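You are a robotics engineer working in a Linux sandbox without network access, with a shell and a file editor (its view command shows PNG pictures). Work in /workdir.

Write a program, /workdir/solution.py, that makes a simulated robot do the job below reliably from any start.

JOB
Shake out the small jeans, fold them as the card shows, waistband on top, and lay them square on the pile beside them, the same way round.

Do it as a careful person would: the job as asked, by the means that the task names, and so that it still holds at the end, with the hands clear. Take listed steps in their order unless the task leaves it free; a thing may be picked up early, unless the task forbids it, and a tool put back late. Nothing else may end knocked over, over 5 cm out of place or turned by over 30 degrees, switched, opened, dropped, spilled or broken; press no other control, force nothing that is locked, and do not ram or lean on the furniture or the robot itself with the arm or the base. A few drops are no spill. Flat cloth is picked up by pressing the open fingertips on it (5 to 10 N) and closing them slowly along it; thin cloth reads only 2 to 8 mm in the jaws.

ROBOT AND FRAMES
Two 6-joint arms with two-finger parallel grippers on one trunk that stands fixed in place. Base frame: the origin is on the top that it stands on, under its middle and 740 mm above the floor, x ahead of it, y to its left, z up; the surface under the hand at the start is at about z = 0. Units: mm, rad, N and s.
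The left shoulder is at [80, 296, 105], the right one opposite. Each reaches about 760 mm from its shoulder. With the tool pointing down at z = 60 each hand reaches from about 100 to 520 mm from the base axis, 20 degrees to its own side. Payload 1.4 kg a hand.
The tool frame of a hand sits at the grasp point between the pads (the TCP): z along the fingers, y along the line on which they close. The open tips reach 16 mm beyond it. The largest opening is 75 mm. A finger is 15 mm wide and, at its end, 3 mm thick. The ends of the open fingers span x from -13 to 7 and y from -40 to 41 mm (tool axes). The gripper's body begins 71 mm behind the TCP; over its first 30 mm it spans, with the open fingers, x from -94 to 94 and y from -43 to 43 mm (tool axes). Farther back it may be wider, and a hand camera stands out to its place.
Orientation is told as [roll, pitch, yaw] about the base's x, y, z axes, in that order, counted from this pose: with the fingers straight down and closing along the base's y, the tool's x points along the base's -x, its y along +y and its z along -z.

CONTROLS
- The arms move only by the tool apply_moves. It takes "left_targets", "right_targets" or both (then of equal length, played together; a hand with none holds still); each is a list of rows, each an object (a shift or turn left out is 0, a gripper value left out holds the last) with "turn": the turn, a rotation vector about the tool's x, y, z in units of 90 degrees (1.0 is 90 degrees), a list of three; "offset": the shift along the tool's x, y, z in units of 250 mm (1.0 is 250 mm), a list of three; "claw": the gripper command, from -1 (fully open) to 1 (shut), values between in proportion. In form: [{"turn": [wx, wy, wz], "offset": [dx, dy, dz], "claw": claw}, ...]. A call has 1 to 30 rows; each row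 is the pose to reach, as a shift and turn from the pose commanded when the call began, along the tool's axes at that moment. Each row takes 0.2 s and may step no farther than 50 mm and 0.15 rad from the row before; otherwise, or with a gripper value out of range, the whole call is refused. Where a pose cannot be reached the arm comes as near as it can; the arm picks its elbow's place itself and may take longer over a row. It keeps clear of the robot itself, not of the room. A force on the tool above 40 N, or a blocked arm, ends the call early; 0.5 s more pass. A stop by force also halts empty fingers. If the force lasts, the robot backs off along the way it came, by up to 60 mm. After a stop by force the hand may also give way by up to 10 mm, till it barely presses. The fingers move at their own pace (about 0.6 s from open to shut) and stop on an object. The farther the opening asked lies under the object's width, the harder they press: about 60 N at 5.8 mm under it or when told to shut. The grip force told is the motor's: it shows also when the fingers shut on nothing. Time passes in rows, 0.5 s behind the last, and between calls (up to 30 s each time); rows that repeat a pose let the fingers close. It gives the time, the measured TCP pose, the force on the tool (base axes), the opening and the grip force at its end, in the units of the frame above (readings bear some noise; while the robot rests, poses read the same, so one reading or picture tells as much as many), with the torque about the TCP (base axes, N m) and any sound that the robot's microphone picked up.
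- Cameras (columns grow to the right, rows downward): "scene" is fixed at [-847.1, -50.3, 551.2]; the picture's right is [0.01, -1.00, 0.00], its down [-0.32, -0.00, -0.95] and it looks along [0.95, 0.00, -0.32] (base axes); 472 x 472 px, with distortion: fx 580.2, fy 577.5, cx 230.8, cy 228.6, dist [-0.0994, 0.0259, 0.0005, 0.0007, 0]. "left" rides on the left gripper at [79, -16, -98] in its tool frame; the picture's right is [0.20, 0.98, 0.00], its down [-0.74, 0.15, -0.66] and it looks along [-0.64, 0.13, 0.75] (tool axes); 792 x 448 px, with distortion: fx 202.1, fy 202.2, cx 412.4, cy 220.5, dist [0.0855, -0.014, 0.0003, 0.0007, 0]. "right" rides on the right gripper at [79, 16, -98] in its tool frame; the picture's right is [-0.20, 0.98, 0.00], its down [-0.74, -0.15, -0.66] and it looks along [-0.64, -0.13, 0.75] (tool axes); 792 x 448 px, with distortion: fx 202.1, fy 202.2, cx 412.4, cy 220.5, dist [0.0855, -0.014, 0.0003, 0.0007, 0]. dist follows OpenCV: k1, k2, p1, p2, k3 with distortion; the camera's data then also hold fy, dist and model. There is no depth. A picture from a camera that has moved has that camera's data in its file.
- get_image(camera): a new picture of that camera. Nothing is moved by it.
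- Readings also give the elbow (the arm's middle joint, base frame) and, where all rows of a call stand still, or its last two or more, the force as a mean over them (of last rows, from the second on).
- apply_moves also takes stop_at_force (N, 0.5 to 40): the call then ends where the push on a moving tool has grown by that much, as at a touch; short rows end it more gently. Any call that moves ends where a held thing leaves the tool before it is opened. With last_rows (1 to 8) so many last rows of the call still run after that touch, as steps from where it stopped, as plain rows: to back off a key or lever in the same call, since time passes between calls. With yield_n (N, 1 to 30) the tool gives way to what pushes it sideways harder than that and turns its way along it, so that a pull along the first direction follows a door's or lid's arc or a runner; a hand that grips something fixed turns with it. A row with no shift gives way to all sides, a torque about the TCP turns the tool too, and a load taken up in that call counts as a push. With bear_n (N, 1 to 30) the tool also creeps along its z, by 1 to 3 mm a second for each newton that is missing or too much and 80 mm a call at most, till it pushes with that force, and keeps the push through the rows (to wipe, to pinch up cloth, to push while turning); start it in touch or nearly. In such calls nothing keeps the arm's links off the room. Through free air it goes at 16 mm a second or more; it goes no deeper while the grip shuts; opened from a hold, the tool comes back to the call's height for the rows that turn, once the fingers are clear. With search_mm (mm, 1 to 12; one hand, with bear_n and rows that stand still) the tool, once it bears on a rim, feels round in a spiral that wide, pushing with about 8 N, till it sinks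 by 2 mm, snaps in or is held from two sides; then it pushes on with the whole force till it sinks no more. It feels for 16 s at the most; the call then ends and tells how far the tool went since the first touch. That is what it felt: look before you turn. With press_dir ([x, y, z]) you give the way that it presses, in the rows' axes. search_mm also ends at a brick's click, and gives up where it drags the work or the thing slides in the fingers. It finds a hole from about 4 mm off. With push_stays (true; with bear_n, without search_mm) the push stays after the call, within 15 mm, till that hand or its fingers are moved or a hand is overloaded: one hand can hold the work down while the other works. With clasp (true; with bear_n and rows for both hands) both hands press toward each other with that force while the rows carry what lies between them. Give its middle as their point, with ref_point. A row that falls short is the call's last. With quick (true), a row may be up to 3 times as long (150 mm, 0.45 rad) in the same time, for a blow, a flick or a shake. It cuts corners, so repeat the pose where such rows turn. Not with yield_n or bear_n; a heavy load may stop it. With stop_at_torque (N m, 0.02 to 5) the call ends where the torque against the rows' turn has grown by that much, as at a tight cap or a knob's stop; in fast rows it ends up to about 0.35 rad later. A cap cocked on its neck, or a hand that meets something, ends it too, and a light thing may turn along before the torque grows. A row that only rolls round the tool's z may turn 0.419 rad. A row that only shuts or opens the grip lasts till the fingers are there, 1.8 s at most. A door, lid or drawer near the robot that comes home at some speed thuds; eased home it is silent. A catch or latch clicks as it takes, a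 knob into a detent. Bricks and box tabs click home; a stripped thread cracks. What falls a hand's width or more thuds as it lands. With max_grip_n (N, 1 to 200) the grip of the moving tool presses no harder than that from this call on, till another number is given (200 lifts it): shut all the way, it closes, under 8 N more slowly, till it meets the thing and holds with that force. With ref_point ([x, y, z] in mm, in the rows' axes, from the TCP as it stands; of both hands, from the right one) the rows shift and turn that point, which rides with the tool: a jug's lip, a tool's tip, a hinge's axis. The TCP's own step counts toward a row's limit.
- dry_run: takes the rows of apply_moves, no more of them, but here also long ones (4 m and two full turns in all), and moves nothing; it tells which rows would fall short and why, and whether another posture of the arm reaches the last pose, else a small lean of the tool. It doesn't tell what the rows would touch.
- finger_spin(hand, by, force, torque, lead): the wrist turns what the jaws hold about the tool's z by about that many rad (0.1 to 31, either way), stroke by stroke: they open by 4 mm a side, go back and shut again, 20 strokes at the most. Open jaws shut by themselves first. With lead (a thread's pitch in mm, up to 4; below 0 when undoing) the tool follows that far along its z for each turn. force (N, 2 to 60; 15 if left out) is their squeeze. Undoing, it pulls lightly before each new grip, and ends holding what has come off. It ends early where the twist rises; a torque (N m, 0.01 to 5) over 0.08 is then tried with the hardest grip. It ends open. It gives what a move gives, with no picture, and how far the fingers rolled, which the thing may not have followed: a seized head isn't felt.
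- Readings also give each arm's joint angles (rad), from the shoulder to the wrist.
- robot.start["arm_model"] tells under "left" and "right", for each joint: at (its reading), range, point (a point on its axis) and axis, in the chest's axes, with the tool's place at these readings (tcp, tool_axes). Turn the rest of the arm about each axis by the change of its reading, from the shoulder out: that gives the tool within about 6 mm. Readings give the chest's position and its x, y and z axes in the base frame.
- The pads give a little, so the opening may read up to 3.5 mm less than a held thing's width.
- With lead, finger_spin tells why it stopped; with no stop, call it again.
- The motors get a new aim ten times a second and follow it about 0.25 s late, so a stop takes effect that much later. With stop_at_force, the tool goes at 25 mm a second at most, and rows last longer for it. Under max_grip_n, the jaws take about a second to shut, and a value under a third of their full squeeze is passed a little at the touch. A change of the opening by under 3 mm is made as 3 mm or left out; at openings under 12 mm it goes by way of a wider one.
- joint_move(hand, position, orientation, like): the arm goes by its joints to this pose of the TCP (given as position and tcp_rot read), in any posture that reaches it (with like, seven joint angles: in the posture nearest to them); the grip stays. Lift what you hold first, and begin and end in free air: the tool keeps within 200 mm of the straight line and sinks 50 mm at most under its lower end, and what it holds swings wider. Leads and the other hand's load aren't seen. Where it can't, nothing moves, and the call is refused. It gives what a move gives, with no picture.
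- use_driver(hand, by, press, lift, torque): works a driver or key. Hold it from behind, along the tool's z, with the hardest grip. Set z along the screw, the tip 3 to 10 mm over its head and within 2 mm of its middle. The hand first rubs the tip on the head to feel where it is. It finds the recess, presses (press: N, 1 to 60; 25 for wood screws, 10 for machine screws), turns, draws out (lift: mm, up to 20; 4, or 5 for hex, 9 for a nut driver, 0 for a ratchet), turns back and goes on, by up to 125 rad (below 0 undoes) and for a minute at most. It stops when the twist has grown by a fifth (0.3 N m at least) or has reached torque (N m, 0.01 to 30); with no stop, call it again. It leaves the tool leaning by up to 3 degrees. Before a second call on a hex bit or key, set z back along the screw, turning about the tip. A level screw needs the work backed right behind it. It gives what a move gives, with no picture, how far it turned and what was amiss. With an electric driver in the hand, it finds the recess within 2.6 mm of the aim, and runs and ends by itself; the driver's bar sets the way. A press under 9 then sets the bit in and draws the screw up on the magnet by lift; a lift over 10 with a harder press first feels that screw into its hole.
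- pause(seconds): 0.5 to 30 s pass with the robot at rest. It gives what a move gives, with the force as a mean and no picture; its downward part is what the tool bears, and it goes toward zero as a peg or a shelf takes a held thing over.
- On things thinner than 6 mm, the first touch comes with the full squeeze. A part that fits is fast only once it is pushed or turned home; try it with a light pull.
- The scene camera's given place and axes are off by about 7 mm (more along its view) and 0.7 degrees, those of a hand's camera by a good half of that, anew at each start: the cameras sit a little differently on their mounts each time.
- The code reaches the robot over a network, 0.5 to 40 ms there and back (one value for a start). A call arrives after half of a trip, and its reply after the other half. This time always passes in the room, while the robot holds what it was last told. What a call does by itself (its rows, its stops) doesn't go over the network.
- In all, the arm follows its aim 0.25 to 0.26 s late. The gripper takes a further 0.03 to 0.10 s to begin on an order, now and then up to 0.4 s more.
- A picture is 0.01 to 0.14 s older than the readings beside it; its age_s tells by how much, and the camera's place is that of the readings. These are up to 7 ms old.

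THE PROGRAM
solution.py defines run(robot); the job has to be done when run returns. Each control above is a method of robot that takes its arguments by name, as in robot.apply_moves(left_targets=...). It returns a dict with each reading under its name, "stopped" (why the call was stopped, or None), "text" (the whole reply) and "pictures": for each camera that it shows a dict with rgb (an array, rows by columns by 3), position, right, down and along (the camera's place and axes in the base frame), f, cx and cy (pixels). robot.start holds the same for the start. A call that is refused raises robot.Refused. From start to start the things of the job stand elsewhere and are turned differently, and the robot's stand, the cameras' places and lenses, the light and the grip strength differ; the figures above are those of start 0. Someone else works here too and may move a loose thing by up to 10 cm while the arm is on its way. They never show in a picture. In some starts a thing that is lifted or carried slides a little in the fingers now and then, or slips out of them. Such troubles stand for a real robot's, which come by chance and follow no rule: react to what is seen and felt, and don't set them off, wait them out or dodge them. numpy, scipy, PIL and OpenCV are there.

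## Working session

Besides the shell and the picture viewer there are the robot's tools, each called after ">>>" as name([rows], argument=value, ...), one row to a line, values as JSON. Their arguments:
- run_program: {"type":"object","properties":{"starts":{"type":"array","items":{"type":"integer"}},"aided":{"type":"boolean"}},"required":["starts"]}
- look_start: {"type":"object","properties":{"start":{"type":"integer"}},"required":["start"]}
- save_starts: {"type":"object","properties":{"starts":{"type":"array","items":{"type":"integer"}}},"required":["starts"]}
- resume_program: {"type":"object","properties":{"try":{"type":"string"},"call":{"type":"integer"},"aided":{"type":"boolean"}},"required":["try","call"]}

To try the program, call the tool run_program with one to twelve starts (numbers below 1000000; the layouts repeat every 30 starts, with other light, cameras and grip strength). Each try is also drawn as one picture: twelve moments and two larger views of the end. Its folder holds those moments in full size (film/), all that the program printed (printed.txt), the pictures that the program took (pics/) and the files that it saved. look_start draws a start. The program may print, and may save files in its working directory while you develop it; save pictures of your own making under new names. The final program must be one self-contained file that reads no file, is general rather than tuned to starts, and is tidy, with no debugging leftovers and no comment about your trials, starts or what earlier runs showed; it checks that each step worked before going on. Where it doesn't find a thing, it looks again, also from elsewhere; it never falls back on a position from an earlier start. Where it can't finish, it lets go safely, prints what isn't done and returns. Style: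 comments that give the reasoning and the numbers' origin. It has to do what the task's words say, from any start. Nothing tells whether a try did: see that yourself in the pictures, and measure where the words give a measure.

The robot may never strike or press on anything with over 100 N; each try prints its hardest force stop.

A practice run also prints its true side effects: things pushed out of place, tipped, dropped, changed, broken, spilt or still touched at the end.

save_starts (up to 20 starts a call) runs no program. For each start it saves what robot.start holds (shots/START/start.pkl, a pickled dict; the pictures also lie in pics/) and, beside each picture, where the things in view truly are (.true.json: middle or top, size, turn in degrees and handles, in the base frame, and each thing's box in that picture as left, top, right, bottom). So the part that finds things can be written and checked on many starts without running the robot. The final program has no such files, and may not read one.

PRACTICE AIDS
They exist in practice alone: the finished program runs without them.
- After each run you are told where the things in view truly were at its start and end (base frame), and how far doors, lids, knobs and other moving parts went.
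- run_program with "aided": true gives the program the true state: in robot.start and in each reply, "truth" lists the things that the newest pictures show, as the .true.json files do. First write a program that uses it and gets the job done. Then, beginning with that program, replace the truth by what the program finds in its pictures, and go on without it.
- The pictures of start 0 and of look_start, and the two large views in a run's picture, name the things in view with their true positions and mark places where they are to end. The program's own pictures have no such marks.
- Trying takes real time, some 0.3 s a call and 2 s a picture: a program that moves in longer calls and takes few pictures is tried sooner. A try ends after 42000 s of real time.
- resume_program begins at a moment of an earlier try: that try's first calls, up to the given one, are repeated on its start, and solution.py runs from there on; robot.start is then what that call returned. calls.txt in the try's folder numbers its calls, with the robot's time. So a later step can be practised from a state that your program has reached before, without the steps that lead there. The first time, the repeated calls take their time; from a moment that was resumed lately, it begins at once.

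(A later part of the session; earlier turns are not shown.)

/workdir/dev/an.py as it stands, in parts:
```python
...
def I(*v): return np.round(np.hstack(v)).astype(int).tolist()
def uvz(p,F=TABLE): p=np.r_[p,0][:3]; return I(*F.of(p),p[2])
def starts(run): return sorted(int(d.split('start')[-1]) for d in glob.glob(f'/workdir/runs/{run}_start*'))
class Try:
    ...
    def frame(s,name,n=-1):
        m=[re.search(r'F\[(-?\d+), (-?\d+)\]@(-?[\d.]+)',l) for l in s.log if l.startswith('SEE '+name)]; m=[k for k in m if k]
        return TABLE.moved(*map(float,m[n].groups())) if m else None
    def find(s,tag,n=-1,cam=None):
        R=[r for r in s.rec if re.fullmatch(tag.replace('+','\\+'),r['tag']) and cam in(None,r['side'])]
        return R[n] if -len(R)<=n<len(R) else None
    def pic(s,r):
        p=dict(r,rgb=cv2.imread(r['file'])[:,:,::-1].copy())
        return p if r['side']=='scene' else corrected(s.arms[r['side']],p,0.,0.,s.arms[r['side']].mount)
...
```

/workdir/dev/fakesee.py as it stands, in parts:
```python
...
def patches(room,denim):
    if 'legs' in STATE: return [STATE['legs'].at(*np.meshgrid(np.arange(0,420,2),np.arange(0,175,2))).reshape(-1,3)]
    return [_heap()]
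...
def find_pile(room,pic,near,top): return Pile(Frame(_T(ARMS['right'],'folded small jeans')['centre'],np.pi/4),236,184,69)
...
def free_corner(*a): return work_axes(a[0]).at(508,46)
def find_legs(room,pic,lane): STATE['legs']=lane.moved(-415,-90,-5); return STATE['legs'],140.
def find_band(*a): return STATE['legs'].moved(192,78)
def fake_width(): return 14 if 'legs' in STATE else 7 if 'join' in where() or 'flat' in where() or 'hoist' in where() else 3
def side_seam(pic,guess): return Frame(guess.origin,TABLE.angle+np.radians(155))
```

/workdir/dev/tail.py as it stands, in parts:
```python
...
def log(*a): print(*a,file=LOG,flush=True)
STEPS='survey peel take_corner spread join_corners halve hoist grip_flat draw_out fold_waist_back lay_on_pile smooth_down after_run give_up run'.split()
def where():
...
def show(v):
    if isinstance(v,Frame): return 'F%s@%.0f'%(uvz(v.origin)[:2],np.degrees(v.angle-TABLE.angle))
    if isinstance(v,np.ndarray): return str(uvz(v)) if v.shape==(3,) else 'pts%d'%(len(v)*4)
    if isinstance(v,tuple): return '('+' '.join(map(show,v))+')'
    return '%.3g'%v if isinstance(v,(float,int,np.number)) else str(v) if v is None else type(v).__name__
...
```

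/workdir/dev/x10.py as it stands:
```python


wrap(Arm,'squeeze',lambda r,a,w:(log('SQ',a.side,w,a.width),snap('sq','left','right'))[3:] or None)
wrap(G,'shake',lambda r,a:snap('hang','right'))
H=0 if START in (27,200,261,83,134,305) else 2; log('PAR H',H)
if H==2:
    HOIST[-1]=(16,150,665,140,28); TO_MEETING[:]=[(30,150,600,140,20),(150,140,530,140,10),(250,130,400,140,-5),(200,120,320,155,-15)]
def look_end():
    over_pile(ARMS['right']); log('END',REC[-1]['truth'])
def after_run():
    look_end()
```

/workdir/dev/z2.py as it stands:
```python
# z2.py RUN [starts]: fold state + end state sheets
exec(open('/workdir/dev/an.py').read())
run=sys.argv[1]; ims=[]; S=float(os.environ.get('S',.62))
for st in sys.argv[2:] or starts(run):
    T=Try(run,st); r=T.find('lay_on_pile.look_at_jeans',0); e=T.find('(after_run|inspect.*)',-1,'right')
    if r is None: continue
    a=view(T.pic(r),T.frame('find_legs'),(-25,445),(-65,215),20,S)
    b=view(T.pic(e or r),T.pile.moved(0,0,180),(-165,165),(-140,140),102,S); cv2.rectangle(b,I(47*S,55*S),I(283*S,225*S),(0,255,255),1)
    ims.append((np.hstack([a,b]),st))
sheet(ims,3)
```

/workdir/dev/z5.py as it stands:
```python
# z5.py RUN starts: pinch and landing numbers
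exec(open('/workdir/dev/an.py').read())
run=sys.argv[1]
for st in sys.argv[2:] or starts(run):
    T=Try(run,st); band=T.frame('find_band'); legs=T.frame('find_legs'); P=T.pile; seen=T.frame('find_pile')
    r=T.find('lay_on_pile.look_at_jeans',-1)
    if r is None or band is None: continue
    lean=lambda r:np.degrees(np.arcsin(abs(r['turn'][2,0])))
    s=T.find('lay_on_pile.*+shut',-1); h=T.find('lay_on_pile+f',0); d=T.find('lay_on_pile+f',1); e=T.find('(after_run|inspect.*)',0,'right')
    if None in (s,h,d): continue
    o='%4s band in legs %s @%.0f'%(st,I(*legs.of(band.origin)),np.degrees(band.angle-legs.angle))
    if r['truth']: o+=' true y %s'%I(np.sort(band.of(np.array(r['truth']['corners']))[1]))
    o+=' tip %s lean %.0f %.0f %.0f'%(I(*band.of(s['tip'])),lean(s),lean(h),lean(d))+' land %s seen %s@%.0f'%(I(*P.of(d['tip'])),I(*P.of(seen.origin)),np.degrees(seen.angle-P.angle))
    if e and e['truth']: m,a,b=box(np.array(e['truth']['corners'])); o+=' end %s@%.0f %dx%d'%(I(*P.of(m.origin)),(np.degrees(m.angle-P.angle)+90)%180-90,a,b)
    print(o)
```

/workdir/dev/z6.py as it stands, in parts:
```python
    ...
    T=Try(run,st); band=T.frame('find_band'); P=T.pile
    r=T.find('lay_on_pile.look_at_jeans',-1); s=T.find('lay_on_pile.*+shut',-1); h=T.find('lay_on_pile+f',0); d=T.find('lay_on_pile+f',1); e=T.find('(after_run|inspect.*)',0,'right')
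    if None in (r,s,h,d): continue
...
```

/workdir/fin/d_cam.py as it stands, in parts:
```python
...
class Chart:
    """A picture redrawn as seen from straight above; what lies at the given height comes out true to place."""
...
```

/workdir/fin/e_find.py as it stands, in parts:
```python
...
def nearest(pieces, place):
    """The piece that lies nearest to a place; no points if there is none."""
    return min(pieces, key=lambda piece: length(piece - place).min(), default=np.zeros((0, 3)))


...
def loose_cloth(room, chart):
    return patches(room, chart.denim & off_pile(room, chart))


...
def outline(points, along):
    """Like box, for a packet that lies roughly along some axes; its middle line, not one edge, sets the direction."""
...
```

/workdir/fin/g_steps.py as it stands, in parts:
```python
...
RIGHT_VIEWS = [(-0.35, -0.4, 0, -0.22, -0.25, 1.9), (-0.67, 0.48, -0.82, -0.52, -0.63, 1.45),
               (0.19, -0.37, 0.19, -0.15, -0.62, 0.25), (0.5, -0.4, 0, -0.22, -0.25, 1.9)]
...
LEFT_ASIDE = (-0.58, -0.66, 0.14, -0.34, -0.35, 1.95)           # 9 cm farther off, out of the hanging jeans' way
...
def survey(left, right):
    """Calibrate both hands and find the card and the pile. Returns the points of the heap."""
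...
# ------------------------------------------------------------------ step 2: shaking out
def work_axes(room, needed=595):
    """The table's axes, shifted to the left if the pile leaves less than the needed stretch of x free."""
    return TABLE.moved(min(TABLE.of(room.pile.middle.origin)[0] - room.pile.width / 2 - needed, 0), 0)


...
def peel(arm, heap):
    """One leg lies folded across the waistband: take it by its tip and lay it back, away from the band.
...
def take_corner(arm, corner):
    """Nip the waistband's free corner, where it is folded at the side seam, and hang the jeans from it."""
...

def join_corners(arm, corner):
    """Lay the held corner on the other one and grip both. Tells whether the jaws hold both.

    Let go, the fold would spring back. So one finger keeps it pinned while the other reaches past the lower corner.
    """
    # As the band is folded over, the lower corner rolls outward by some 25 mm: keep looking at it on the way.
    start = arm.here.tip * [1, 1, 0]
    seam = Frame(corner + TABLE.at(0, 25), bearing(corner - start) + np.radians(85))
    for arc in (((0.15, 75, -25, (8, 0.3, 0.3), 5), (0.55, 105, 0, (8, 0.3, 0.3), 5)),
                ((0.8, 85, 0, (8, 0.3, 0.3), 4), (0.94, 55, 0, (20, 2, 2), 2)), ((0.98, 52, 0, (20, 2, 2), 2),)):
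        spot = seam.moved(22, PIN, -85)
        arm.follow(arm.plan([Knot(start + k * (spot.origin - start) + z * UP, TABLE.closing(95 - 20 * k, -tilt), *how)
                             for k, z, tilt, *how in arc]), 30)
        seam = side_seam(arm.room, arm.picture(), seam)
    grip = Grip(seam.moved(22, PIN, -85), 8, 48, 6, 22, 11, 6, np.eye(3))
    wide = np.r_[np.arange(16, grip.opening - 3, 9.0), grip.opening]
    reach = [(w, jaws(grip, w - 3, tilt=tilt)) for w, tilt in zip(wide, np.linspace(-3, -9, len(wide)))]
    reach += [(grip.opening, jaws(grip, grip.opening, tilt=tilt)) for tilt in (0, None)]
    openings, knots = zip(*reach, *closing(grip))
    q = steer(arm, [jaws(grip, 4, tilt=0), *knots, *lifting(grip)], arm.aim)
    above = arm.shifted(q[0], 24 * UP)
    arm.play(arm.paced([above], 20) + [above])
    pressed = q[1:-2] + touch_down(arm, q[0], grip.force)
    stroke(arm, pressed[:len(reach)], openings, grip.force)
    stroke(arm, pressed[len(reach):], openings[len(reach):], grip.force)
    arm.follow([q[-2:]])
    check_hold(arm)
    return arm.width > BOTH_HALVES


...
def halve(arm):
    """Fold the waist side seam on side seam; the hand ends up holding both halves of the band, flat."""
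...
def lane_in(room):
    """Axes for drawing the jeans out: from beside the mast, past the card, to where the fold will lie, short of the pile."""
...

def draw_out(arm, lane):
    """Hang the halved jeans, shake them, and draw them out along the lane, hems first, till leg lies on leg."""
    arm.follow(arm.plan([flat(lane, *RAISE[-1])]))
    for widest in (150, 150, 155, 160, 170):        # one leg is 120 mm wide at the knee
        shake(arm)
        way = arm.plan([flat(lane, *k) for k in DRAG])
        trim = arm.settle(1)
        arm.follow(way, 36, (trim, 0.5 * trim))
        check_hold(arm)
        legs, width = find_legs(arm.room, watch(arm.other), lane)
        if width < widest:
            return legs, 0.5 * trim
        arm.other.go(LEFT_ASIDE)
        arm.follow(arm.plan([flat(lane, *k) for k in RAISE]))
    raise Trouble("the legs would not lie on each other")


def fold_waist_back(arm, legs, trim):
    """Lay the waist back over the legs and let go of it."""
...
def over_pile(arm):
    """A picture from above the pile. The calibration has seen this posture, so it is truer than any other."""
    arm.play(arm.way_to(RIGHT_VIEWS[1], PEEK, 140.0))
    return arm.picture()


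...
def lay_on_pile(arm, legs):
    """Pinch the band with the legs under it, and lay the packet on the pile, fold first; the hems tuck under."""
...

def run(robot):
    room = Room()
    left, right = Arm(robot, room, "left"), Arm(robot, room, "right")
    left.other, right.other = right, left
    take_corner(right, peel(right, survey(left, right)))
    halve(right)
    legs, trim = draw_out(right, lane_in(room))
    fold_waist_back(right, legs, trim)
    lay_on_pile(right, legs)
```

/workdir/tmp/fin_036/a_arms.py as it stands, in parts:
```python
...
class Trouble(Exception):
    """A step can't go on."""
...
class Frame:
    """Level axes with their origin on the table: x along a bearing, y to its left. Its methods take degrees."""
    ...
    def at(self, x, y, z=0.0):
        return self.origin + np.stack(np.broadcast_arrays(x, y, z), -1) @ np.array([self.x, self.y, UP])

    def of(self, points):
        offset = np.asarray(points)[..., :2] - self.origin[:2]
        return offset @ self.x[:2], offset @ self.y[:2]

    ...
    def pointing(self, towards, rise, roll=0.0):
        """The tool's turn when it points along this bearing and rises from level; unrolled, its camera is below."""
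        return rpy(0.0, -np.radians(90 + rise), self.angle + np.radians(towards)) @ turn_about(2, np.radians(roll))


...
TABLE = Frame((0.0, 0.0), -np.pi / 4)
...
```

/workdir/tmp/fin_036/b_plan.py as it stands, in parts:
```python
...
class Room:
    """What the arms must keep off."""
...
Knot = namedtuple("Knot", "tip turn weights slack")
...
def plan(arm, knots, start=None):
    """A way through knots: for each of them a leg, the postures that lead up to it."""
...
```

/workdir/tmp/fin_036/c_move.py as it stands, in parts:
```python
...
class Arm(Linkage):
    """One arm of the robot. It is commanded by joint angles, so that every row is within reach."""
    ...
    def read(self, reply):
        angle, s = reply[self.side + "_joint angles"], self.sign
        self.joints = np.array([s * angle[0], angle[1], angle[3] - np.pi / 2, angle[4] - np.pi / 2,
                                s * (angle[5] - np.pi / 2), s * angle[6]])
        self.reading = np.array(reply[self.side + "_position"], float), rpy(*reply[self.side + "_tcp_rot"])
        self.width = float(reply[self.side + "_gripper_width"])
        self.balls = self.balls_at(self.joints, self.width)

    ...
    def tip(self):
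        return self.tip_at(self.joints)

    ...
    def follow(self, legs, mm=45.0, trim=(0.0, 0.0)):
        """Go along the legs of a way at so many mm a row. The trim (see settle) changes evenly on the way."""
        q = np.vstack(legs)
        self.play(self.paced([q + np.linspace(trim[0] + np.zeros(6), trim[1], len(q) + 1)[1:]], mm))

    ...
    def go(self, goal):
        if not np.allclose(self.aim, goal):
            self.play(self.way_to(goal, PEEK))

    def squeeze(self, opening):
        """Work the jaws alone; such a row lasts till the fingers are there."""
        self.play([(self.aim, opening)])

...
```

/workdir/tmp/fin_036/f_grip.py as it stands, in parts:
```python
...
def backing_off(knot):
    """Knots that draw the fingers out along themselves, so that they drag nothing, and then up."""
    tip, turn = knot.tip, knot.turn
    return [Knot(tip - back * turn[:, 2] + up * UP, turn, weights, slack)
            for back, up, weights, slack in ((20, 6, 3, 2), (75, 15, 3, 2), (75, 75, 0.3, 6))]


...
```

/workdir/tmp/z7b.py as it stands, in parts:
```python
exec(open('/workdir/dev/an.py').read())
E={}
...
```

```bash
cd /workdir; cat dev/fakesee.py; cat > dev/z9.py <<'E'
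# offline test of the finders
exec(open('/workdir/dev/an.py').read())
import time
def show(v): return 'F%s@%.0f'%(uvz(v.origin)[:2],(np.degrees(v.angle-TABLE.angle)+180)%360-180) if isinstance(v,Frame) else str(v if v is None else uvz(v))
run=sys.argv[1]
for st in sys.argv[2:] or starts(run):
    T=Try(run,st); room=T.room; t=time.time(); room.pile=None
    p=room.pile=find_pile(room,T.pic(T.find('survey',1,'right')),T.pile.origin,69.)
    c=free_corner(room,T.pic(T.find('spread',0,'left'))); o=[st,show(p.middle),I(p.length,p.width),show(c)]
    seam=Frame(c+TABLE.at(0,25),TABLE.angle+np.radians(165))
    for n in range(3): seam=side_seam(room,T.pic(T.find('join_corners',n,'right')),seam); o.append(show(seam))
    legs,w=find_legs(room,T.pic(T.find('draw_out',-1,'left')),lane_in(room)); o+=[show(legs),round(w)]
    ch=Chart(T.pic(T.find('lay_on_pile.look_at_jeans',0)),20.); pts=max(loose_cloth(room,ch),key=len); b=find_band(ch,pts,legs.x)
    print(*o,show(b),'old',show(T.frame('find_band',0)),I(*outline(pts[b.of(pts)[0]>0],b)[1:]),'%.1fs'%(time.time()-t))
E
python3 dev/z9.py 036
```

```text
def _T(arm,name): return [t for t in arm.robot.start['truth'] if t['name']==name][-1]
def calibrate(arm,pics,known=()): return pics
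def find_card(pics): c=_T(ARMS['right'],'jeans folding card'); return Card(Frame(c['centre'],np.radians(c['yaw'])).moved(0,-96.5),230.)
def _heap():
    t=_T(ARMS['right'],'small jeans'); a0,b0=np.array([241.,-387]),np.array([279.,-27]); a,b=np.array(t['own_corners'][0][:2]),np.array(t['neck'][:2])
    return Frame(b,bearing(b-a)).at(*Frame(b0,bearing(b0-a0)).of(np.load('/workdir/tmp/heap0.npy')))
def cloth_in(room,pics): return [np.array([_T(ARMS['right'],'folded small jeans')['centre']]),_heap()]
def patches(room,denim):
    if 'legs' in STATE: return [STATE['legs'].at(*np.meshgrid(np.arange(0,420,2),np.arange(0,175,2))).reshape(-1,3)]
    return [_heap()]
def pile_top(*a): return 69.
def find_pile(room,pic,near,top): return Pile(Frame(_T(ARMS['right'],'folded small jeans')['centre'],np.pi/4),236,184,69)
def changed(*a): return 0.
def find_corner(points,guess,*a): return guess
def free_corner(*a): return work_axes(a[0]).at(508,46)
def find_legs(room,pic,lane): STATE['legs']=lane.moved(-415,-90,-5); return STATE['legs'],140.
def find_band(*a): return STATE['legs'].moved(192,78)
def fake_width(): return 14 if 'legs' in STATE else 7 if 'join' in where() or 'flat' in where() or 'hoist' in where() else 3
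def side_seam(pic,guess): return Frame(guess.origin,TABLE.angle+np.radians(155))
27 F[691, 7]@90 [242, 190] [503, 29, 0] F[516, 52]@142 F[535, 51]@150 F[538, 53]@149 F[83, 62]@-15 167 F[304, 114]@-16 old F[306, 117]@-16 [222, 216] 0.9s
32 F[692, 8]@90 [240, 188] [482, 30, 0] F[486, 58]@150 F[490, 69]@169 F[491, 71]@168 F[121, 56]@-8 132 F[325, 103]@-9 old F[327, 111]@-12 [223, 174] 0.9s
83 F[693, 10]@90 [240, 190] [531, 37, 0] F[555, 67]@146 F[570, 110]@170 F[572, 145]@-169 F[102, 59]@-3 127 F[306, 128]@-6 old F[306, 121]@-4 [215, 163] 0.9s
105 F[695, 8]@90 [240, 190] [499, 33, 0] F[515, 55]@147 F[529, 53]@150 F[534, 56]@150 F[91, 33]@-13 125 F[302, 73]@-18 old F[302, 72]@-17 [216, 169] 0.9s
134 F[690, 8]@90 [240, 188] [498, 30, 0] F[504, 60]@157 F[514, 60]@165 F[523, 61]@158 F[102, 64]@-11 124 F[307, 93]@-10 old F[310, 107]@-15 [222, 180] 0.9s
153 F[690, 6]@90 [240, 188] [503, 26, 0] F[505, 49]@152 F[515, 51]@163 F[519, 54]@162 F[103, 65]@-13 117 F[294, 101]@-8 old F[291, 125]@-14 [238, 197] 0.8s
200 F[749, 4]@90 [244, 190] [520, 46, 0] F[518, 78]@156 F[522, 80]@158 F[524, 85]@161 F[101, 88]@-15 128 F[301, 115]@-10 old F[305, 137]@-16 [235, 200] 0.9s
210 F[640, 9]@90 [238, 184] [450, 35, 0] F[465, 54]@145 F[475, 56]@156 F[478, 60]@156 F[98, 61]@-7 149 F[305, 110]@0 old F[305, 137]@-8 [208, 202] 0.8s
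261 F[692, 5]@90 [242, 188] [473, 26, 0] F[471, 56]@149 F[476, 69]@169 F[475, 73]@172 F[134, 30]@-10 160 F[312, 70]@-6 old F[315, 95]@-13 [237, 204] 0.8s
282 F[742, 5]@90 [238, 188] [501, 38, 0] F[516, 47]@139 F[526, 66]@156 F[527, 69]@156 F[104, 55]@-8 125 F[298, 106]@-9 old F[297, 105]@-9 [229, 161] 0.8s
305 F[689, 2]@89 [239, 188] [492, 21, 0] F[503, 53]@148 F[509, 49]@159 F[509, 52]@160 F[101, 46]@-8 113 F[302, 98]@-13 old F[301, 91]@-11 [220, 162] 0.8s
352 F[693, 9]@90 [238, 186] [509, 35, 0] F[521, 48]@142 F[530, 58]@154 F[531, 66]@159 F[95, 54]@-13 122 F[306, 88]@-17 old F[306, 86]@-16 [215, 165] 0.9s
```

```bash
cd /workdir; python3 - <<'E'
def sub(f,a,b):
    s=open(f).read(); assert s.count(a)==1,(f,a,s.count(a)); open(f,'w').write(s.replace(a,b))
f='fin/g_steps.py'
sub(f,'def work_axes(room, needed=595):','def work_axes(room, needed=615):')
sub(f,'min(TABLE.of(room.pile.middle.origin)[0] - room.pile.width / 2 - needed, 0), 0)','np.clip(TABLE.of(room.pile.middle.origin)[0] - room.pile.width / 2 - needed, -50, 0), 0)')
a=open(f).read(); a=a[:a.index('def run(robot):')]+'''def inspect(arm):
    """Check that all of the jeans lie on the pile, and none of them over its edges."""
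    room, pile = arm.room, arm.room.pile
    chart = Chart(over_pile(arm), pile.top + 28)       # half way up the packet
    x, y = pile.middle.of(nearest(patches(room, chart.denim), pile.middle.origin))
    over = np.percentile(np.maximum(abs(x) - pile.length / 2, abs(y) - pile.width / 2), 99.9) if len(x) else np.inf
    if over > 15:
        raise Trouble("the jeans stick out from the pile by %.0f mm" % over)


# ------------------------------------------------------------------ the job
def give_up(left, right):
    """Lower what the right hand holds to the table, let go, and draw both hands clear."""
    def put_down():
        if right.opening < 1 and right.width > 1.2 and right.tip[2] > 130:
            right.follow(right.plan([Knot(TABLE.at(330, 50, 90), TABLE.pointing(90, -50), 0.2, 15)]), 30)

    for step in (lambda: left.squeeze(45), lambda: left.go(LEFT_ASIDE), put_down, lambda: right.squeeze(45),
                 lambda: right.follow(right.plan(backing_off(right.here))), lambda: right.go(RIGHT_VIEWS[0])):
        try:
            step()
        except (Trouble, right.robot.Refused) as trouble:
            print("While letting go:", trouble)


def run(robot):
    room = Room()
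    left, right = Arm(robot, room, "left"), Arm(robot, room, "right")
    left.other, right.other = right, left
    to_do = ["shaken out", "folded", "laid square on the pile"]
    try:
        take_corner(right, peel(right, survey(left, right)))
        to_do.pop(0)
        halve(right)
        legs, trim = draw_out(right, lane_in(room))
        fold_waist_back(right, legs, trim)
        lay_on_pile(right, legs)
        to_do.pop(0)
        inspect(right)
    except (Trouble, robot.Refused) as trouble:
        print("Not done: the jeans are not %s; %s." % (", nor ".join(to_do), trouble))
        give_up(left, right)
'''
open(f,'w').write(a)
sub('dev/fakesee.py','def side_seam(pic,guess)','def side_seam(room,pic,guess)')
sub('dev/tail.py','smooth_down after_run','smooth_down inspect after_run')
E
cat >> dev/x10.py <<'E'
_inspect=inspect
def inspect(a):
    try: _inspect(a)
    except Trouble as t: print(t)
E
sed -i 's/^H=0 if START in (27,/H=0 if START in (27,/' dev/x10.py; dev/mk.sh tail x10; C=200 dev/dry.sh 27 210
```

```text
the jeans stick out from the pile by 491 mm
the jeans stick out from the pile by 463 mm
== 27
PAR H 0
  plan peel.pinch gap [23] tip [0, 0, 0, 0, 0, 0, 0, 1, 1] turn ['3/3/4', '0/0/0', '0/0/0', '0/0/0', '1/0/1', '21/30/37', '13/22/25', '5/21/20', '6/26/26']
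  plan take_corner.pinch gap [20] tip [0, 0, 0, 0, 0, 0, 0, 0] turn ['2/3/4', '0/0/0', '0/0/0', '0/1/1', '0/0/0', '6/3/5', '7/7/9', '13/6/14']
  plan spread gap [31] tip [0, 0, 0, 0, 0, 0, 0] turn ['2/1/2', '3/7/7', '8/5/9', '14/12/18', '5/3/6', '1/0/1', '1/4/4']
  plan join_corners gap [42] tip [0, 0, 0] turn ['1/5/4', '1/3/3', '4/32/32']
  plan join_corners gap [74] tip [0, 0, 0] turn ['4/8/8', '3/17/17', '1/10/10']
  plan join_corners gap [72] tip [0, 0] turn ['1/2/2', '0/5/5']
  plan hoist gap [63] tip [0, 0, 0, 0, 0] turn ['3/2/3', '9/10/13', '9/13/12', '0/1/1', '4/10/10']
  plan grip_flat gap [112] tip [0, 0, 0] turn ['2/4/3', '6/7/9', '2/10/10']
  plan grip_flat gap [59] tip [0, 0, 0, 0, 0, 0] turn ['1/1/2', '1/0/1', '1/0/1', '3/1/3', '0/1/1', '2/1/2']
SQ left 0 7.0
  plan grip_flat gap [63] tip [0, 0, 0, 0, 0] turn ['5/8/8', '2/4/4', '5/3/6', '5/2/5', '3/1/2']
SQ right 75.0 75.0
SQ right 0 7.0
SQ left 45 45.0
  plan grip_flat gap [17] tip [0, 0] turn ['1/1/1', '4/21/21']
  plan draw_out gap [86] tip [0, 0] turn ['5/2/5', '6/1/6']
  plan draw_out gap [13] tip [0, 0, 0, 0, 0, 0, 0, 0] turn ['3/2/2', '3/2/4', '4/2/4', '3/1/3', '2/3/4', '4/3/4', '7/2/7', '9/2/9']
  plan fold_waist_back gap [12] tip [0, 0, 0, 0, 0, 0, 0, 0] turn ['1/1/1', '17/10/17', '8/2/8', '0/1/1', '2/1/1', '4/4/3', '2/3/3', '3/4/4']
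  plan fold_waist_back gap [19] tip [0, 0, 0, 0] turn ['1/3/3', '5/7/6', '15/16/14', '16/16/14']
  plan lay_on_pile.pinch gap [17] tip [0, 0, 0, 0, 0, 0, 0, 0, 0, 0, 0, 0, 0, 0, 0, 0, 0] turn ['4/0/4', '0/0/0', '0/0/0', '0/0/1', '1/1/1', '3/3/4', '3/5/6', '20/1/20', '24/3/24', '15/2/15', '13/1/13
END {'name': 'small jeans', 'centre': [196.0, -109.0, 19.0], 'corners': [[56.0, 7.0, 20.0], [179.0, -400.0, 10.0], [280.0, -374.0, 9.0], [263.0, 0.0, 30.0]], 'top_z': 74.0, 'own_corners': [[179.0, -40
  move after_run r 1 t 153.6 cpu 0.0 wall 21 tip [732, 29, 346] err [0, 0, 0] F [0, 0, 1] w 14.0 
cpu 20.5
== 210
PAR H 2
  plan peel.pinch gap [22] tip [0, 0, 0, 0, 0, 0, 0, 1, 1] turn ['3/2/4', '0/0/0', '0/0/0', '0/0/0', '1/0/1', '24/26/36', '15/19/24', '6/22/21', '7/25/25']
  plan take_corner.pinch gap [30] tip [0, 0, 0, 0, 0, 0, 0, 0] turn ['3/3/4', '0/0/0', '0/0/0', '1/1/1', '0/0/1', '7/4/6', '11/9/12', '12/6/13']
  plan spread gap [21] tip [0, 0, 0, 0, 0, 0, 0] turn ['3/1/3', '3/8/7', '7/3/7', '12/11/16', '3/4/5', '1/1/2', '2/4/5']
  plan join_corners gap [21] tip [0, 0, 0] turn ['2/5/5', '2/2/2', '4/33/33']
  plan join_corners gap [62] tip [0, 0, 0] turn ['4/9/9', '3/18/18', '2/10/10']
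  plan join_corners gap [61] tip [0, 0] turn ['1/2/2', '0/5/5']
  plan hoist gap [49] tip [0, 0, 0, 0, 0] turn ['3/2/3', '11/11/14', '9/14/14', '3/7/7', '2/1/2']
  plan grip_flat gap [107] tip [0, 0, 1, 0, 0, 0] turn ['1/2/2', '2/4/4', '6/5/5', '3/7/7', '3/7/7', '1/8/8']
  plan grip_flat gap [59] tip [0, 0, 0, 0, 0, 0] turn ['1/1/2', '1/0/1', '1/0/1', '3/1/3', '0/1/1', '2/1/2']
SQ left 0 7.0
  plan grip_flat gap [63] tip [0, 0, 0, 0, 0] turn ['4/9/9', '3/4/5', '6/3/6', '5/2/5', '3/1/2']
SQ right 75.0 75.0
SQ right 0 7.0
SQ left 45 45.0
  plan grip_flat gap [17] tip [0, 0] turn ['1/1/1', '4/21/21']
  plan draw_out gap [81] tip [0, 0] turn ['4/2/5', '7/2/7']
  plan draw_out gap [19] tip [0, 0, 0, 0, 0, 0, 0, 0] turn ['3/2/2', '4/2/4', '3/2/3', '2/0/2', '1/2/2', '3/3/4', '6/2/6', '11/7/11']
  plan fold_waist_back gap [7] tip [0, 0, 0, 0, 0, 0, 0, 0] turn ['1/2/2', '21/19/25', '14/10/14', '3/1/3', '1/1/1', '4/4/3', '3/4/4', '4/5/6']
  plan fold_waist_back gap [19] tip [0, 0, 0, 0] turn ['1/3/3', '0/5/5', '7/10/9', '9/10/8']
  plan lay_on_pile.pinch gap [20] tip [0, 0, 0, 0, 0, 0, 0, 0, 0, 0, 0, 0, 0, 0, 0, 0, 0] turn ['4/0/4', '0/0/0', '0/0/0', '1/0/1', '1/1/1', '3/3/4', '3/5/6', '20/1/20', '20/3/20', '10/2/10', '9/1/9',
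END {'name': 'small jeans', 'centre': [211.0, -97.0, 19.0], 'corners': [[54.0, -6.0, 20.0], [241.0, -387.0, 9.0], [337.0, -345.0, 9.0], [260.0, 21.0, 30.0]], 'top_z': 74.0, 'own_corners': [[241.0, -38
  move after_run r 1 t 155.8 cpu 0.0 wall 21 tip [732, 29, 346] err [0, 0, 0] F [0, 0, 0] w 14.0 
cpu 20.3
```

>>> run_program(starts=[27,32,83,105,134,153,200,210,261,282,305,352], aided=true)

```text
start 27: the program ran to its end; ended at 197 s after 140 calls; force stops 0; side effects: none; picture: runs/037_start27/film.png
truly, at the start (base frame, mm): small jeans middle [196.0, -109.0, 19.0], its own corners (two of the hem, then the upper outer ends) [[179.0, -400.0, 10.0], [289.0, -143.0, 5.0], [277.0, -147.0, 8.0], [190.0, -67.0, 2.0]], the middle of its top edge [274.0, -51.0, 3.0], 39% lying open; folded small jeans middle [494.0, -481.0, 64.0], turned -45.0 degrees; folded small jeans middle [484.0, -484.0, 39.0], turned -44.0 degrees; folded small jeans middle [495.0, -481.0, 13.0], turned -46.0 degrees; jeans folding card middle [436.0, 13.0, 133.0], turned -57.0 degrees
truly, at the end (base frame, mm): small jeans middle [509.0, -476.0, 95.0], its own corners (two of the hem, then the upper outer ends) [[456.0, -481.0, 78.0], [454.0, -489.0, 79.0], [577.0, -389.0, 125.0], [550.0, -395.0, 111.0]], the middle of its top edge [576.0, -447.0, 97.0], 23% lying open; folded small jeans middle [494.0, -481.0, 64.0], turned -45.0 degrees; folded small jeans middle [484.0, -484.0, 39.0], turned -44.0 degrees; folded small jeans middle [495.0, -481.0, 13.0], turned -46.0 degrees; jeans folding card middle [436.0, 13.0, 133.0], turned -57.0 degrees
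the jeans stick out from the pile by 20 mm

start 32: the program ran to its end; ended at 216 s after 156 calls; force stops 0; side effects: none; picture: runs/037_start32/film.png
truly, at the start (base frame, mm): small jeans middle [198.0, -84.0, 19.0], its own corners (two of the hem, then the upper outer ends) [[123.0, -365.0, 10.0], [282.0, -135.0, 5.0], [270.0, -137.0, 8.0], [200.0, -41.0, 2.0]], the middle of its top edge [286.0, -42.0, 3.0], 39% lying open; folded small jeans middle [494.0, -481.0, 64.0], turned -45.0 degrees; folded small jeans middle [484.0, -484.0, 39.0], turned -44.0 degrees; folded small jeans middle [495.0, -481.0, 13.0], turned -46.0 degrees; jeans folding card middle [465.0, 30.0, 133.0], turned -46.0 degrees
truly, at the end (base frame, mm): small jeans middle [511.0, -472.0, 95.0], its own corners (two of the hem, then the upper outer ends) [[469.0, -462.0, 79.0], [444.0, -454.0, 79.0], [559.0, -371.0, 121.0], [552.0, -396.0, 106.0]], the middle of its top edge [630.0, -450.0, 110.0], 23% lying open; folded small jeans middle [495.0, -478.0, 64.0], turned -48.0 degrees; folded small jeans middle [487.0, -480.0, 39.0], turned -45.0 degrees; folded small jeans middle [498.0, -479.0, 13.0], turned -48.0 degrees; jeans folding card middle [465.0, 30.0, 133.0], turned -46.0 degrees
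the jeans stick out from the pile by 15 mm

start 83: the program ran to its end; ended at 201 s after 142 calls; force stops 0; side effects: none; picture: runs/037_start83/film.png
truly, at the start (base frame, mm): small jeans middle [217.0, -116.0, 19.0], its own corners (two of the hem, then the upper outer ends) [[184.0, -405.0, 10.0], [308.0, -154.0, 5.0], [296.0, -157.0, 8.0], [213.0, -73.0, 2.0]], the middle of its top edge [298.0, -62.0, 3.0], 39% lying open; folded small jeans middle [494.0, -481.0, 64.0], turned -45.0 degrees; folded small jeans middle [484.0, -484.0, 39.0], turned -44.0 degrees; jeans folding card middle [556.0, -111.0, 133.0], turned -32.0 degrees; folded small jeans middle [495.0, -481.0, 13.0], turned -46.0 degrees
truly, at the end (base frame, mm): small jeans middle [524.0, -482.0, 93.0], its own corners (two of the hem, then the upper outer ends) [[453.0, -486.0, 85.0], [472.0, -505.0, 83.0], [551.0, -378.0, 116.0], [538.0, -380.0, 106.0]], the middle of its top edge [643.0, -426.0, 108.0], 22% lying open; folded small jeans middle [496.0, -481.0, 64.0], turned -50.0 degrees; folded small jeans middle [485.0, -483.0, 39.0], turned -44.0 degrees; folded small jeans middle [496.0, -481.0, 13.0], turned -46.0 degrees
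the jeans stick out from the pile by 33 mm

start 105: the program ran to its end; ended at 194 s after 142 calls; force stops 0; side effects: none; picture: runs/037_start105/film.png
truly, at the start (base frame, mm): small jeans middle [214.0, -73.0, 19.0], its own corners (two of the hem, then the upper outer ends) [[195.0, -364.0, 10.0], [306.0, -107.0, 5.0], [295.0, -111.0, 8.0], [208.0, -31.0, 2.0]], the middle of its top edge [292.0, -16.0, 3.0], 39% lying open; folded small jeans middle [494.0, -481.0, 64.0], turned -45.0 degrees; folded small jeans middle [484.0, -484.0, 39.0], turned -44.0 degrees; folded small jeans middle [495.0, -481.0, 13.0], turned -46.0 degrees; jeans folding card middle [425.0, 17.0, 133.0], turned -55.0 degrees
truly, at the end (base frame, mm): small jeans middle [512.0, -475.0, 94.0], its own corners (two of the hem, then the upper outer ends) [[466.0, -458.0, 79.0], [480.0, -454.0, 84.0], [556.0, -365.0, 124.0], [546.0, -385.0, 108.0]], the middle of its top edge [635.0, -431.0, 105.0], 22% lying open; folded small jeans middle [494.0, -481.0, 64.0], turned -45.0 degrees; folded small jeans middle [484.0, -484.0, 39.0], turned -44.0 degrees; folded small jeans middle [495.0, -481.0, 13.0], turned -46.0 degrees; jeans folding card middle [430.0, 22.0, 133.0], turned -55.0 degrees
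the jeans stick out from the pile by 22 mm

start 134: the program ran to its end; ended at 206 s after 142 calls; force stops 0; side effects: none; picture: runs/037_start134/film.png
truly, at the start (base frame, mm): small jeans middle [220.0, -109.0, 19.0], its own corners (two of the hem, then the upper outer ends) [[117.0, -382.0, 10.0], [299.0, -169.0, 5.0], [286.0, -169.0, 8.0], [226.0, -67.0, 2.0]], the middle of its top edge [311.0, -77.0, 3.0], 39% lying open; folded small jeans middle [494.0, -481.0, 64.0], turned -45.0 degrees; folded small jeans middle [484.0, -484.0, 39.0], turned -44.0 degrees; folded small jeans middle [495.0, -481.0, 13.0], turned -46.0 degrees; jeans folding card middle [475.0, -13.0, 133.0], turned -44.0 degrees
truly, at the end (base frame, mm): small jeans middle [496.0, -477.0, 93.0], its own corners (two of the hem, then the upper outer ends) [[466.0, -461.0, 78.0], [453.0, -461.0, 87.0], [550.0, -375.0, 118.0], [528.0, -385.0, 103.0]], the middle of its top edge [620.0, -440.0, 89.0], 22% lying open; folded small jeans middle [494.0, -481.0, 64.0], turned -45.0 degrees; folded small jeans middle [484.0, -484.0, 39.0], turned -44.0 degrees; folded small jeans middle [495.0, -481.0, 13.0], turned -46.0 degrees; jeans folding card middle [475.0, -13.0, 133.0], turned -44.0 degrees

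start 153: the program ran to its end; ended at 194 s after 143 calls; force stops 0; side effects: none; picture: runs/037_start153/film.png
truly, at the start (base frame, mm): small jeans middle [235.0, -140.0, 19.0], its own corners (two of the hem, then the upper outer ends) [[274.0, -428.0, 10.0], [332.0, -155.0, 5.0], [322.0, -161.0, 8.0], [221.0, -99.0, 2.0]], the middle of its top edge [300.0, -68.0, 3.0], 39% lying open; folded small jeans middle [494.0, -481.0, 64.0], turned -45.0 degrees; folded small jeans middle [484.0, -484.0, 39.0], turned -44.0 degrees; folded small jeans middle [495.0, -481.0, 13.0], turned -46.0 degrees; jeans folding card middle [386.0, 21.0, 133.0], turned -43.0 degrees
truly, at the end (base frame, mm): small jeans middle [503.0, -479.0, 96.0], its own corners (two of the hem, then the upper outer ends) [[436.0, -474.0, 79.0], [414.0, -501.0, 79.0], [548.0, -371.0, 117.0], [539.0, -410.0, 104.0]], the middle of its top edge [612.0, -447.0, 85.0], 22% lying open; folded small jeans middle [494.0, -481.0, 64.0], turned -45.0 degrees; folded small jeans middle [484.0, -484.0, 39.0], turned -44.0 degrees; folded small jeans middle [495.0, -481.0, 13.0], turned -46.0 degrees; jeans folding card middle [391.0, 27.0, 133.0], turned -42.0 degrees

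start 200: the program ran to its end; ended at 197 s after 141 calls; force stops 0; side effects: none; picture: runs/037_start200/film.png
truly, at the start (base frame, mm): small jeans middle [297.0, -219.0, 19.0], its own corners (two of the hem, then the upper outer ends) [[271.0, -509.0, 10.0], [389.0, -256.0, 5.0], [377.0, -259.0, 8.0], [292.0, -177.0, 2.0]], the middle of its top edge [377.0, -164.0, 3.0], 39% lying open; jeans folding card middle [536.0, -94.0, 133.0], turned -43.0 degrees; folded small jeans middle [529.0, -516.0, 64.0], turned -45.0 degrees; folded small jeans middle [520.0, -519.0, 39.0], turned -44.0 degrees; folded small jeans middle [531.0, -516.0, 13.0], turned -46.0 degrees
truly, at the end (base frame, mm): small jeans middle [531.0, -522.0, 98.0], its own corners (two of the hem, then the upper outer ends) [[476.0, -536.0, 85.0], [488.0, -530.0, 84.0], [592.0, -432.0, 121.0], [571.0, -435.0, 118.0]], the middle of its top edge [635.0, -516.0, 87.0], 22% lying open; folded small jeans middle [529.0, -516.0, 64.0], turned -45.0 degrees; folded small jeans middle [520.0, -519.0, 39.0], turned -44.0 degrees; folded small jeans middle [531.0, -516.0, 13.0], turned -46.0 degrees

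start 210: the program ran to its end; ended at 226 s after 164 calls; force stops 0; side effects: none; picture: runs/037_start210/film.png
truly, at the start (base frame, mm): small jeans middle [211.0, -97.0, 19.0], its own corners (two of the hem, then the upper outer ends) [[241.0, -387.0, 9.0], [308.0, -116.0, 5.0], [297.0, -121.0, 8.0], [198.0, -57.0, 2.0]], the middle of its top edge [279.0, -27.0, 3.0], 39% lying open; folded small jeans middle [459.0, -445.0, 64.0], turned -45.0 degrees; folded small jeans middle [449.0, -448.0, 39.0], turned -44.0 degrees; folded small jeans middle [460.0, -445.0, 13.0], turned -46.0 degrees; jeans folding card middle [509.0, -61.0, 133.0], turned -51.0 degrees
truly, at the end (base frame, mm): small jeans middle [453.0, -447.0, 95.0], its own corners (two of the hem, then the upper outer ends) [[400.0, -437.0, 79.0], [373.0, -451.0, 79.0], [497.0, -338.0, 117.0], [499.0, -364.0, 104.0]], the middle of its top edge [572.0, -407.0, 100.0], 22% lying open; folded small jeans middle [462.0, -445.0, 64.0], turned -48.0 degrees; folded small jeans middle [452.0, -447.0, 39.0], turned -45.0 degrees; folded small jeans middle [463.0, -445.0, 13.0], turned -47.0 degrees; jeans folding card middle [509.0, -61.0, 133.0], turned -51.0 degrees

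start 261: the program ran to its end; ended at 208 s after 143 calls; force stops 0; side effects: none; picture: runs/037_start261/film.png
truly, at the start (base frame, mm): small jeans middle [201.0, -65.0, 19.0], its own corners (two of the hem, then the upper outer ends) [[181.0, -355.0, 9.0], [293.0, -100.0, 5.0], [282.0, -103.0, 8.0], [196.0, -22.0, 2.0]], the middle of its top edge [280.0, -8.0, 4.0], 39% lying open; folded small jeans middle [494.0, -481.0, 64.0], turned -45.0 degrees; jeans folding card middle [505.0, -97.0, 133.0], turned -45.0 degrees; folded small jeans middle [484.0, -484.0, 39.0], turned -44.0 degrees; folded small jeans middle [495.0, -481.0, 13.0], turned -46.0 degrees
truly, at the end (base frame, mm): small jeans middle [514.0, -483.0, 94.0], its own corners (two of the hem, then the upper outer ends) [[455.0, -464.0, 84.0], [486.0, -494.0, 79.0], [543.0, -390.0, 118.0], [530.0, -393.0, 105.0]], the middle of its top edge [618.0, -459.0, 97.0], 23% lying open; folded small jeans middle [495.0, -481.0, 64.0], turned -46.0 degrees; folded small jeans middle [486.0, -483.0, 39.0], turned -44.0 degrees; folded small jeans middle [497.0, -481.0, 13.0], turned -47.0 degrees

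start 282: the program ran to its end; ended at 193 s after 142 calls; force stops 0; side effects: none; picture: runs/037_start282/film.png
truly, at the start (base frame, mm): small jeans middle [217.0, -128.0, 19.0], its own corners (two of the hem, then the upper outer ends) [[225.0, -419.0, 10.0], [312.0, -153.0, 5.0], [301.0, -158.0, 8.0], [207.0, -86.0, 2.0]], the middle of its top edge [290.0, -63.0, 3.0], 39% lying open; folded small jeans middle [529.0, -516.0, 64.0], turned -45.0 degrees; folded small jeans middle [520.0, -519.0, 39.0], turned -44.0 degrees; folded small jeans middle [531.0, -516.0, 13.0], turned -46.0 degrees; jeans folding card middle [578.0, -46.0, 133.0], turned -45.0 degrees
truly, at the end (base frame, mm): small jeans middle [539.0, -526.0, 95.0], its own corners (two of the hem, then the upper outer ends) [[489.0, -507.0, 79.0], [467.0, -517.0, 79.0], [588.0, -422.0, 118.0], [575.0, -439.0, 106.0]], the middle of its top edge [663.0, -488.0, 96.0], 23% lying open; folded small jeans middle [529.0, -516.0, 64.0], turned -45.0 degrees; folded small jeans middle [520.0, -519.0, 39.0], turned -44.0 degrees; folded small jeans middle [531.0, -516.0, 13.0], turned -46.0 degrees

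start 305: the program ran to its end; ended at 200 s after 142 calls; force stops 0; side effects: none; picture: runs/037_start305/film.png
truly, at the start (base frame, mm): small jeans middle [214.0, -103.0, 19.0], its own corners (two of the hem, then the upper outer ends) [[251.0, -392.0, 10.0], [312.0, -119.0, 5.0], [301.0, -125.0, 8.0], [200.0, -63.0, 2.0]], the middle of its top edge [280.0, -31.0, 3.0], 39% lying open; folded small jeans middle [494.0, -481.0, 64.0], turned -45.0 degrees; folded small jeans middle [484.0, -484.0, 39.0], turned -44.0 degrees; folded small jeans middle [495.0, -481.0, 13.0], turned -46.0 degrees; jeans folding card middle [491.0, -3.0, 133.0], turned -49.0 degrees
truly, at the end (base frame, mm): small jeans middle [490.0, -483.0, 96.0], its own corners (two of the hem, then the upper outer ends) [[426.0, -468.0, 78.0], [419.0, -483.0, 87.0], [549.0, -381.0, 132.0], [546.0, -400.0, 110.0]], the middle of its top edge [608.0, -480.0, 97.0], 21% lying open; folded small jeans middle [494.0, -481.0, 64.0], turned -45.0 degrees; folded small jeans middle [484.0, -484.0, 39.0], turned -44.0 degrees; folded small jeans middle [495.0, -481.0, 13.0], turned -46.0 degrees; jeans folding card middle [491.0, -3.0, 133.0], turned -49.0 degrees

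start 352: the program ran to its end; ended at 194 s after 140 calls; force stops 0; side effects: none; picture: runs/037_start352/film.png
truly, at the start (base frame, mm): small jeans middle [228.0, -111.0, 19.0], its own corners (two of the hem, then the upper outer ends) [[234.0, -402.0, 10.0], [323.0, -138.0, 5.0], [312.0, -142.0, 8.0], [219.0, -70.0, 2.0]], the middle of its top edge [301.0, -47.0, 3.0], 39% lying open; folded small jeans middle [494.0, -481.0, 64.0], turned -45.0 degrees; folded small jeans middle [484.0, -484.0, 39.0], turned -44.0 degrees; jeans folding card middle [532.0, -91.0, 133.0], turned -49.0 degrees; folded small jeans middle [495.0, -481.0, 13.0], turned -46.0 degrees
truly, at the end (base frame, mm): small jeans middle [505.0, -478.0, 94.0], its own corners (two of the hem, then the upper outer ends) [[455.0, -485.0, 79.0], [447.0, -493.0, 79.0], [550.0, -379.0, 123.0], [545.0, -395.0, 106.0]], the middle of its top edge [630.0, -444.0, 90.0], 22% lying open; folded small jeans middle [494.0, -481.0, 64.0], turned -45.0 degrees; folded small jeans middle [484.0, -484.0, 39.0], turned -44.0 degrees; folded small jeans middle [495.0, -481.0, 13.0], turned -46.0 degrees
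```

```bash
cd /workdir; ls runs/037_start27 runs/037_start27/pics | head -20; cat > dev/ev.sh <<'E'
#!/bin/bash
cd /workdir; for r in "$@"; do for d in runs/${r}_start*; do echo -n "${d#runs/}: "; grep -h "^PAR\|^SEE opening_angle\|^SEE free_corner\|^HELD join\|^HELD take\|^HELD lay\|^HELD peel\|SEE find_legs\|^SQ .* 0 " $d/log.txt | sed 's/SEE opening_angle/a/; s/SEE free_corner//; s/HELD //; s/.stroke//; s/SEE find_legs/legs/; s/join_corners/J/; s/take_corner.pinch/T/; s/lay_on_pile.pinch/P/; s/, 0\]/]/; s/peel.pinch/p/; s/SQ left 0/L/; s/SQ right 0/R/' | grep -v "J 4[0-9]\." | tr '\n' ' '; echo; done; done
E
chmod +x dev/ev.sh; dev/ev.sh 037; python3 dev/z5.py 037; python3 dev/z2.py 037
```

```text
runs/037_start27:
calls.txt
film
film.png
log.txt
pics
printed.txt
rec.pkl
solution.py

runs/037_start27/pics:
000_left.json
000_left.png
000_right.json
000_right.png
000_scene.json
000_scene.png
004_right.json
004_right.png
006_right.json
037_start105: PAR H 2 p 6.1 T 4.5 a 96.2  [507, 38] J 7.0 L 4.8 R 5.4 legs (F[127, 73]@-10 116) P 12.8 
037_start134: PAR H 0 p 5.3 T 3.6 a 91.1  [518, 29] J 7.6 L 5.0 R 5.6 legs (F[115, 109]@-8 115) P 10.9 
037_start153: PAR H 2 p 6.6 T 3.0 a 84.9  [500, 36] J 7.2 L 6.0 R 6.2 legs (F[132, -1]@-7 122) P 13.6 
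037_start200: PAR H 0 p 7.4 T 3.1 a 93.4  [521, 33] J 7.4 L 7.8 R 5.9 legs (F[134, 85]@-12 144) P 13.0 
037_start210: PAR H 2 p 4.9 T 3.2 a 98.5  [481, 27] J 7.8 L 5.5 R 4.3 legs (F[170, 21]@-10 209) legs (F[126, 24]@-9 183) legs (F[147, 44]@-11 139) P 12.5 
037_start261: PAR H 0 p 6.0 T 3.0 a 92.7  [496, 31] J 8.0 L 6.2 R 4.5 legs (F[124, -4]@-6 134) P 10.2 
037_start27: PAR H 0 p 5.1 T 2.7 a 94.8  [518, 33] J 7.4 L 5.5 R 6.2 legs (F[126, 46]@-8 136) P 12.5 
037_start282: PAR H 2 p 4.9 T 2.9 a 97.8  [498, 32] J 7.4 L 6.0 R 5.8 legs (F[108, 32]@-9 142) P 11.3 
037_start305: PAR H 0 p 5.3 T 3.1 a 108  [484, 29] J 7.4 L 7.1 R 5.3 legs (F[134, 83]@-11 119) P 12.7 
037_start32: PAR H 2 p 4.8 T 4.8 a 84.5  [513, 36] J 7.7 L 5.8 R 6.7 legs (F[143, 72]@-9 138) P 9.0 P 12.2 
037_start352: PAR H 2 p 5.2 T 3.2 a 88.5  [489, 42] J 6.4 L 5.2 R 5.6 legs (F[112, 61]@-9 118) P 12.0 
037_start83: PAR H 0 p 5.5 T 4.0 a 91  [491, 40] J 6.6 L 6.8 R 4.6 legs (F[101, 21]@-12 133) P 12.1 
  27 band in legs [185, 84] @361 true y [-94, -74, 32, 79] tip [18, 4] lean 33 43 26 land [100, 0] seen [-3, -2]@0 end [8, -6]@-4 237x170
  32 band in legs [196, 69] @362 true y [-85, -69, 57, 90] tip [19, 1] lean 39 45 28 land [104, -7] seen [-1, -1]@-4 end [8, 5]@-3 224x177
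  83 band in legs [190, 76] @358 true y [-87, -65, 40, 87] tip [17, -1] lean 19 40 28 land [106, -3] seen [0, -2]@-2 end [17, -20]@10 235x169
 105 band in legs [178, 76] @359 true y [-75, -70, 36, 68] tip [13, -1] lean 36 45 27 land [113, -2] seen [0, -3]@0 end [5, -4]@3 252x142
 134 band in legs [173, 80] @361 true y [-79, -72, 34, 75] tip [14, 1] lean 38 44 26 land [105, 0] seen [-3, -2]@0 end [-6, 5]@3 243x150
 153 band in legs [184, 81] @352 true y [-92, -85, 7, 75] tip [16, -3] lean 19 40 26 land [93, 0] seen [-3, -1]@0 end [-5, 3]@12 210x159
 200 band in legs [199, 72] @368 true y [-100, -32, 71, 97] tip [13, 2] lean 39 49 26 land [91, -3] seen [-4, -4]@0 end [-8, -3]@3 216x196
 210 band in legs [178, 71] @361 true y [-84, -34, 54, 92] tip [16, -4] lean 23 40 25 land [85, 10] seen [-2, 4]@1 end [-9, 10]@2 226x175
 261 band in legs [180, 73] @357 true y [-89, -74, 55, 75] tip [17, 1] lean 19 41 30 land [101, 1] seen [-3, -1]@0 end [7, -17]@3 244x164
 282 band in legs [183, 68] @354 true y [-82, -72, 48, 95] tip [15, -1] lean 19 46 27 land [95, -2] seen [-5, -2]@0 end [-5, -6]@5 225x180
 305 band in legs [190, 69] @365 true y [-84, -52, 51, 84] tip [14, -2] lean 38 44 24 land [89, -3] seen [-6, 0]@-2 end [-9, 0]@-4 217x163
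 352 band in legs [180, 75] @358 true y [-75, -63, 38, 73] tip [14, 4] lean 31 42 29 land [105, -2] seen [1, -4]@0 end [1, -3]@4 233x148
```

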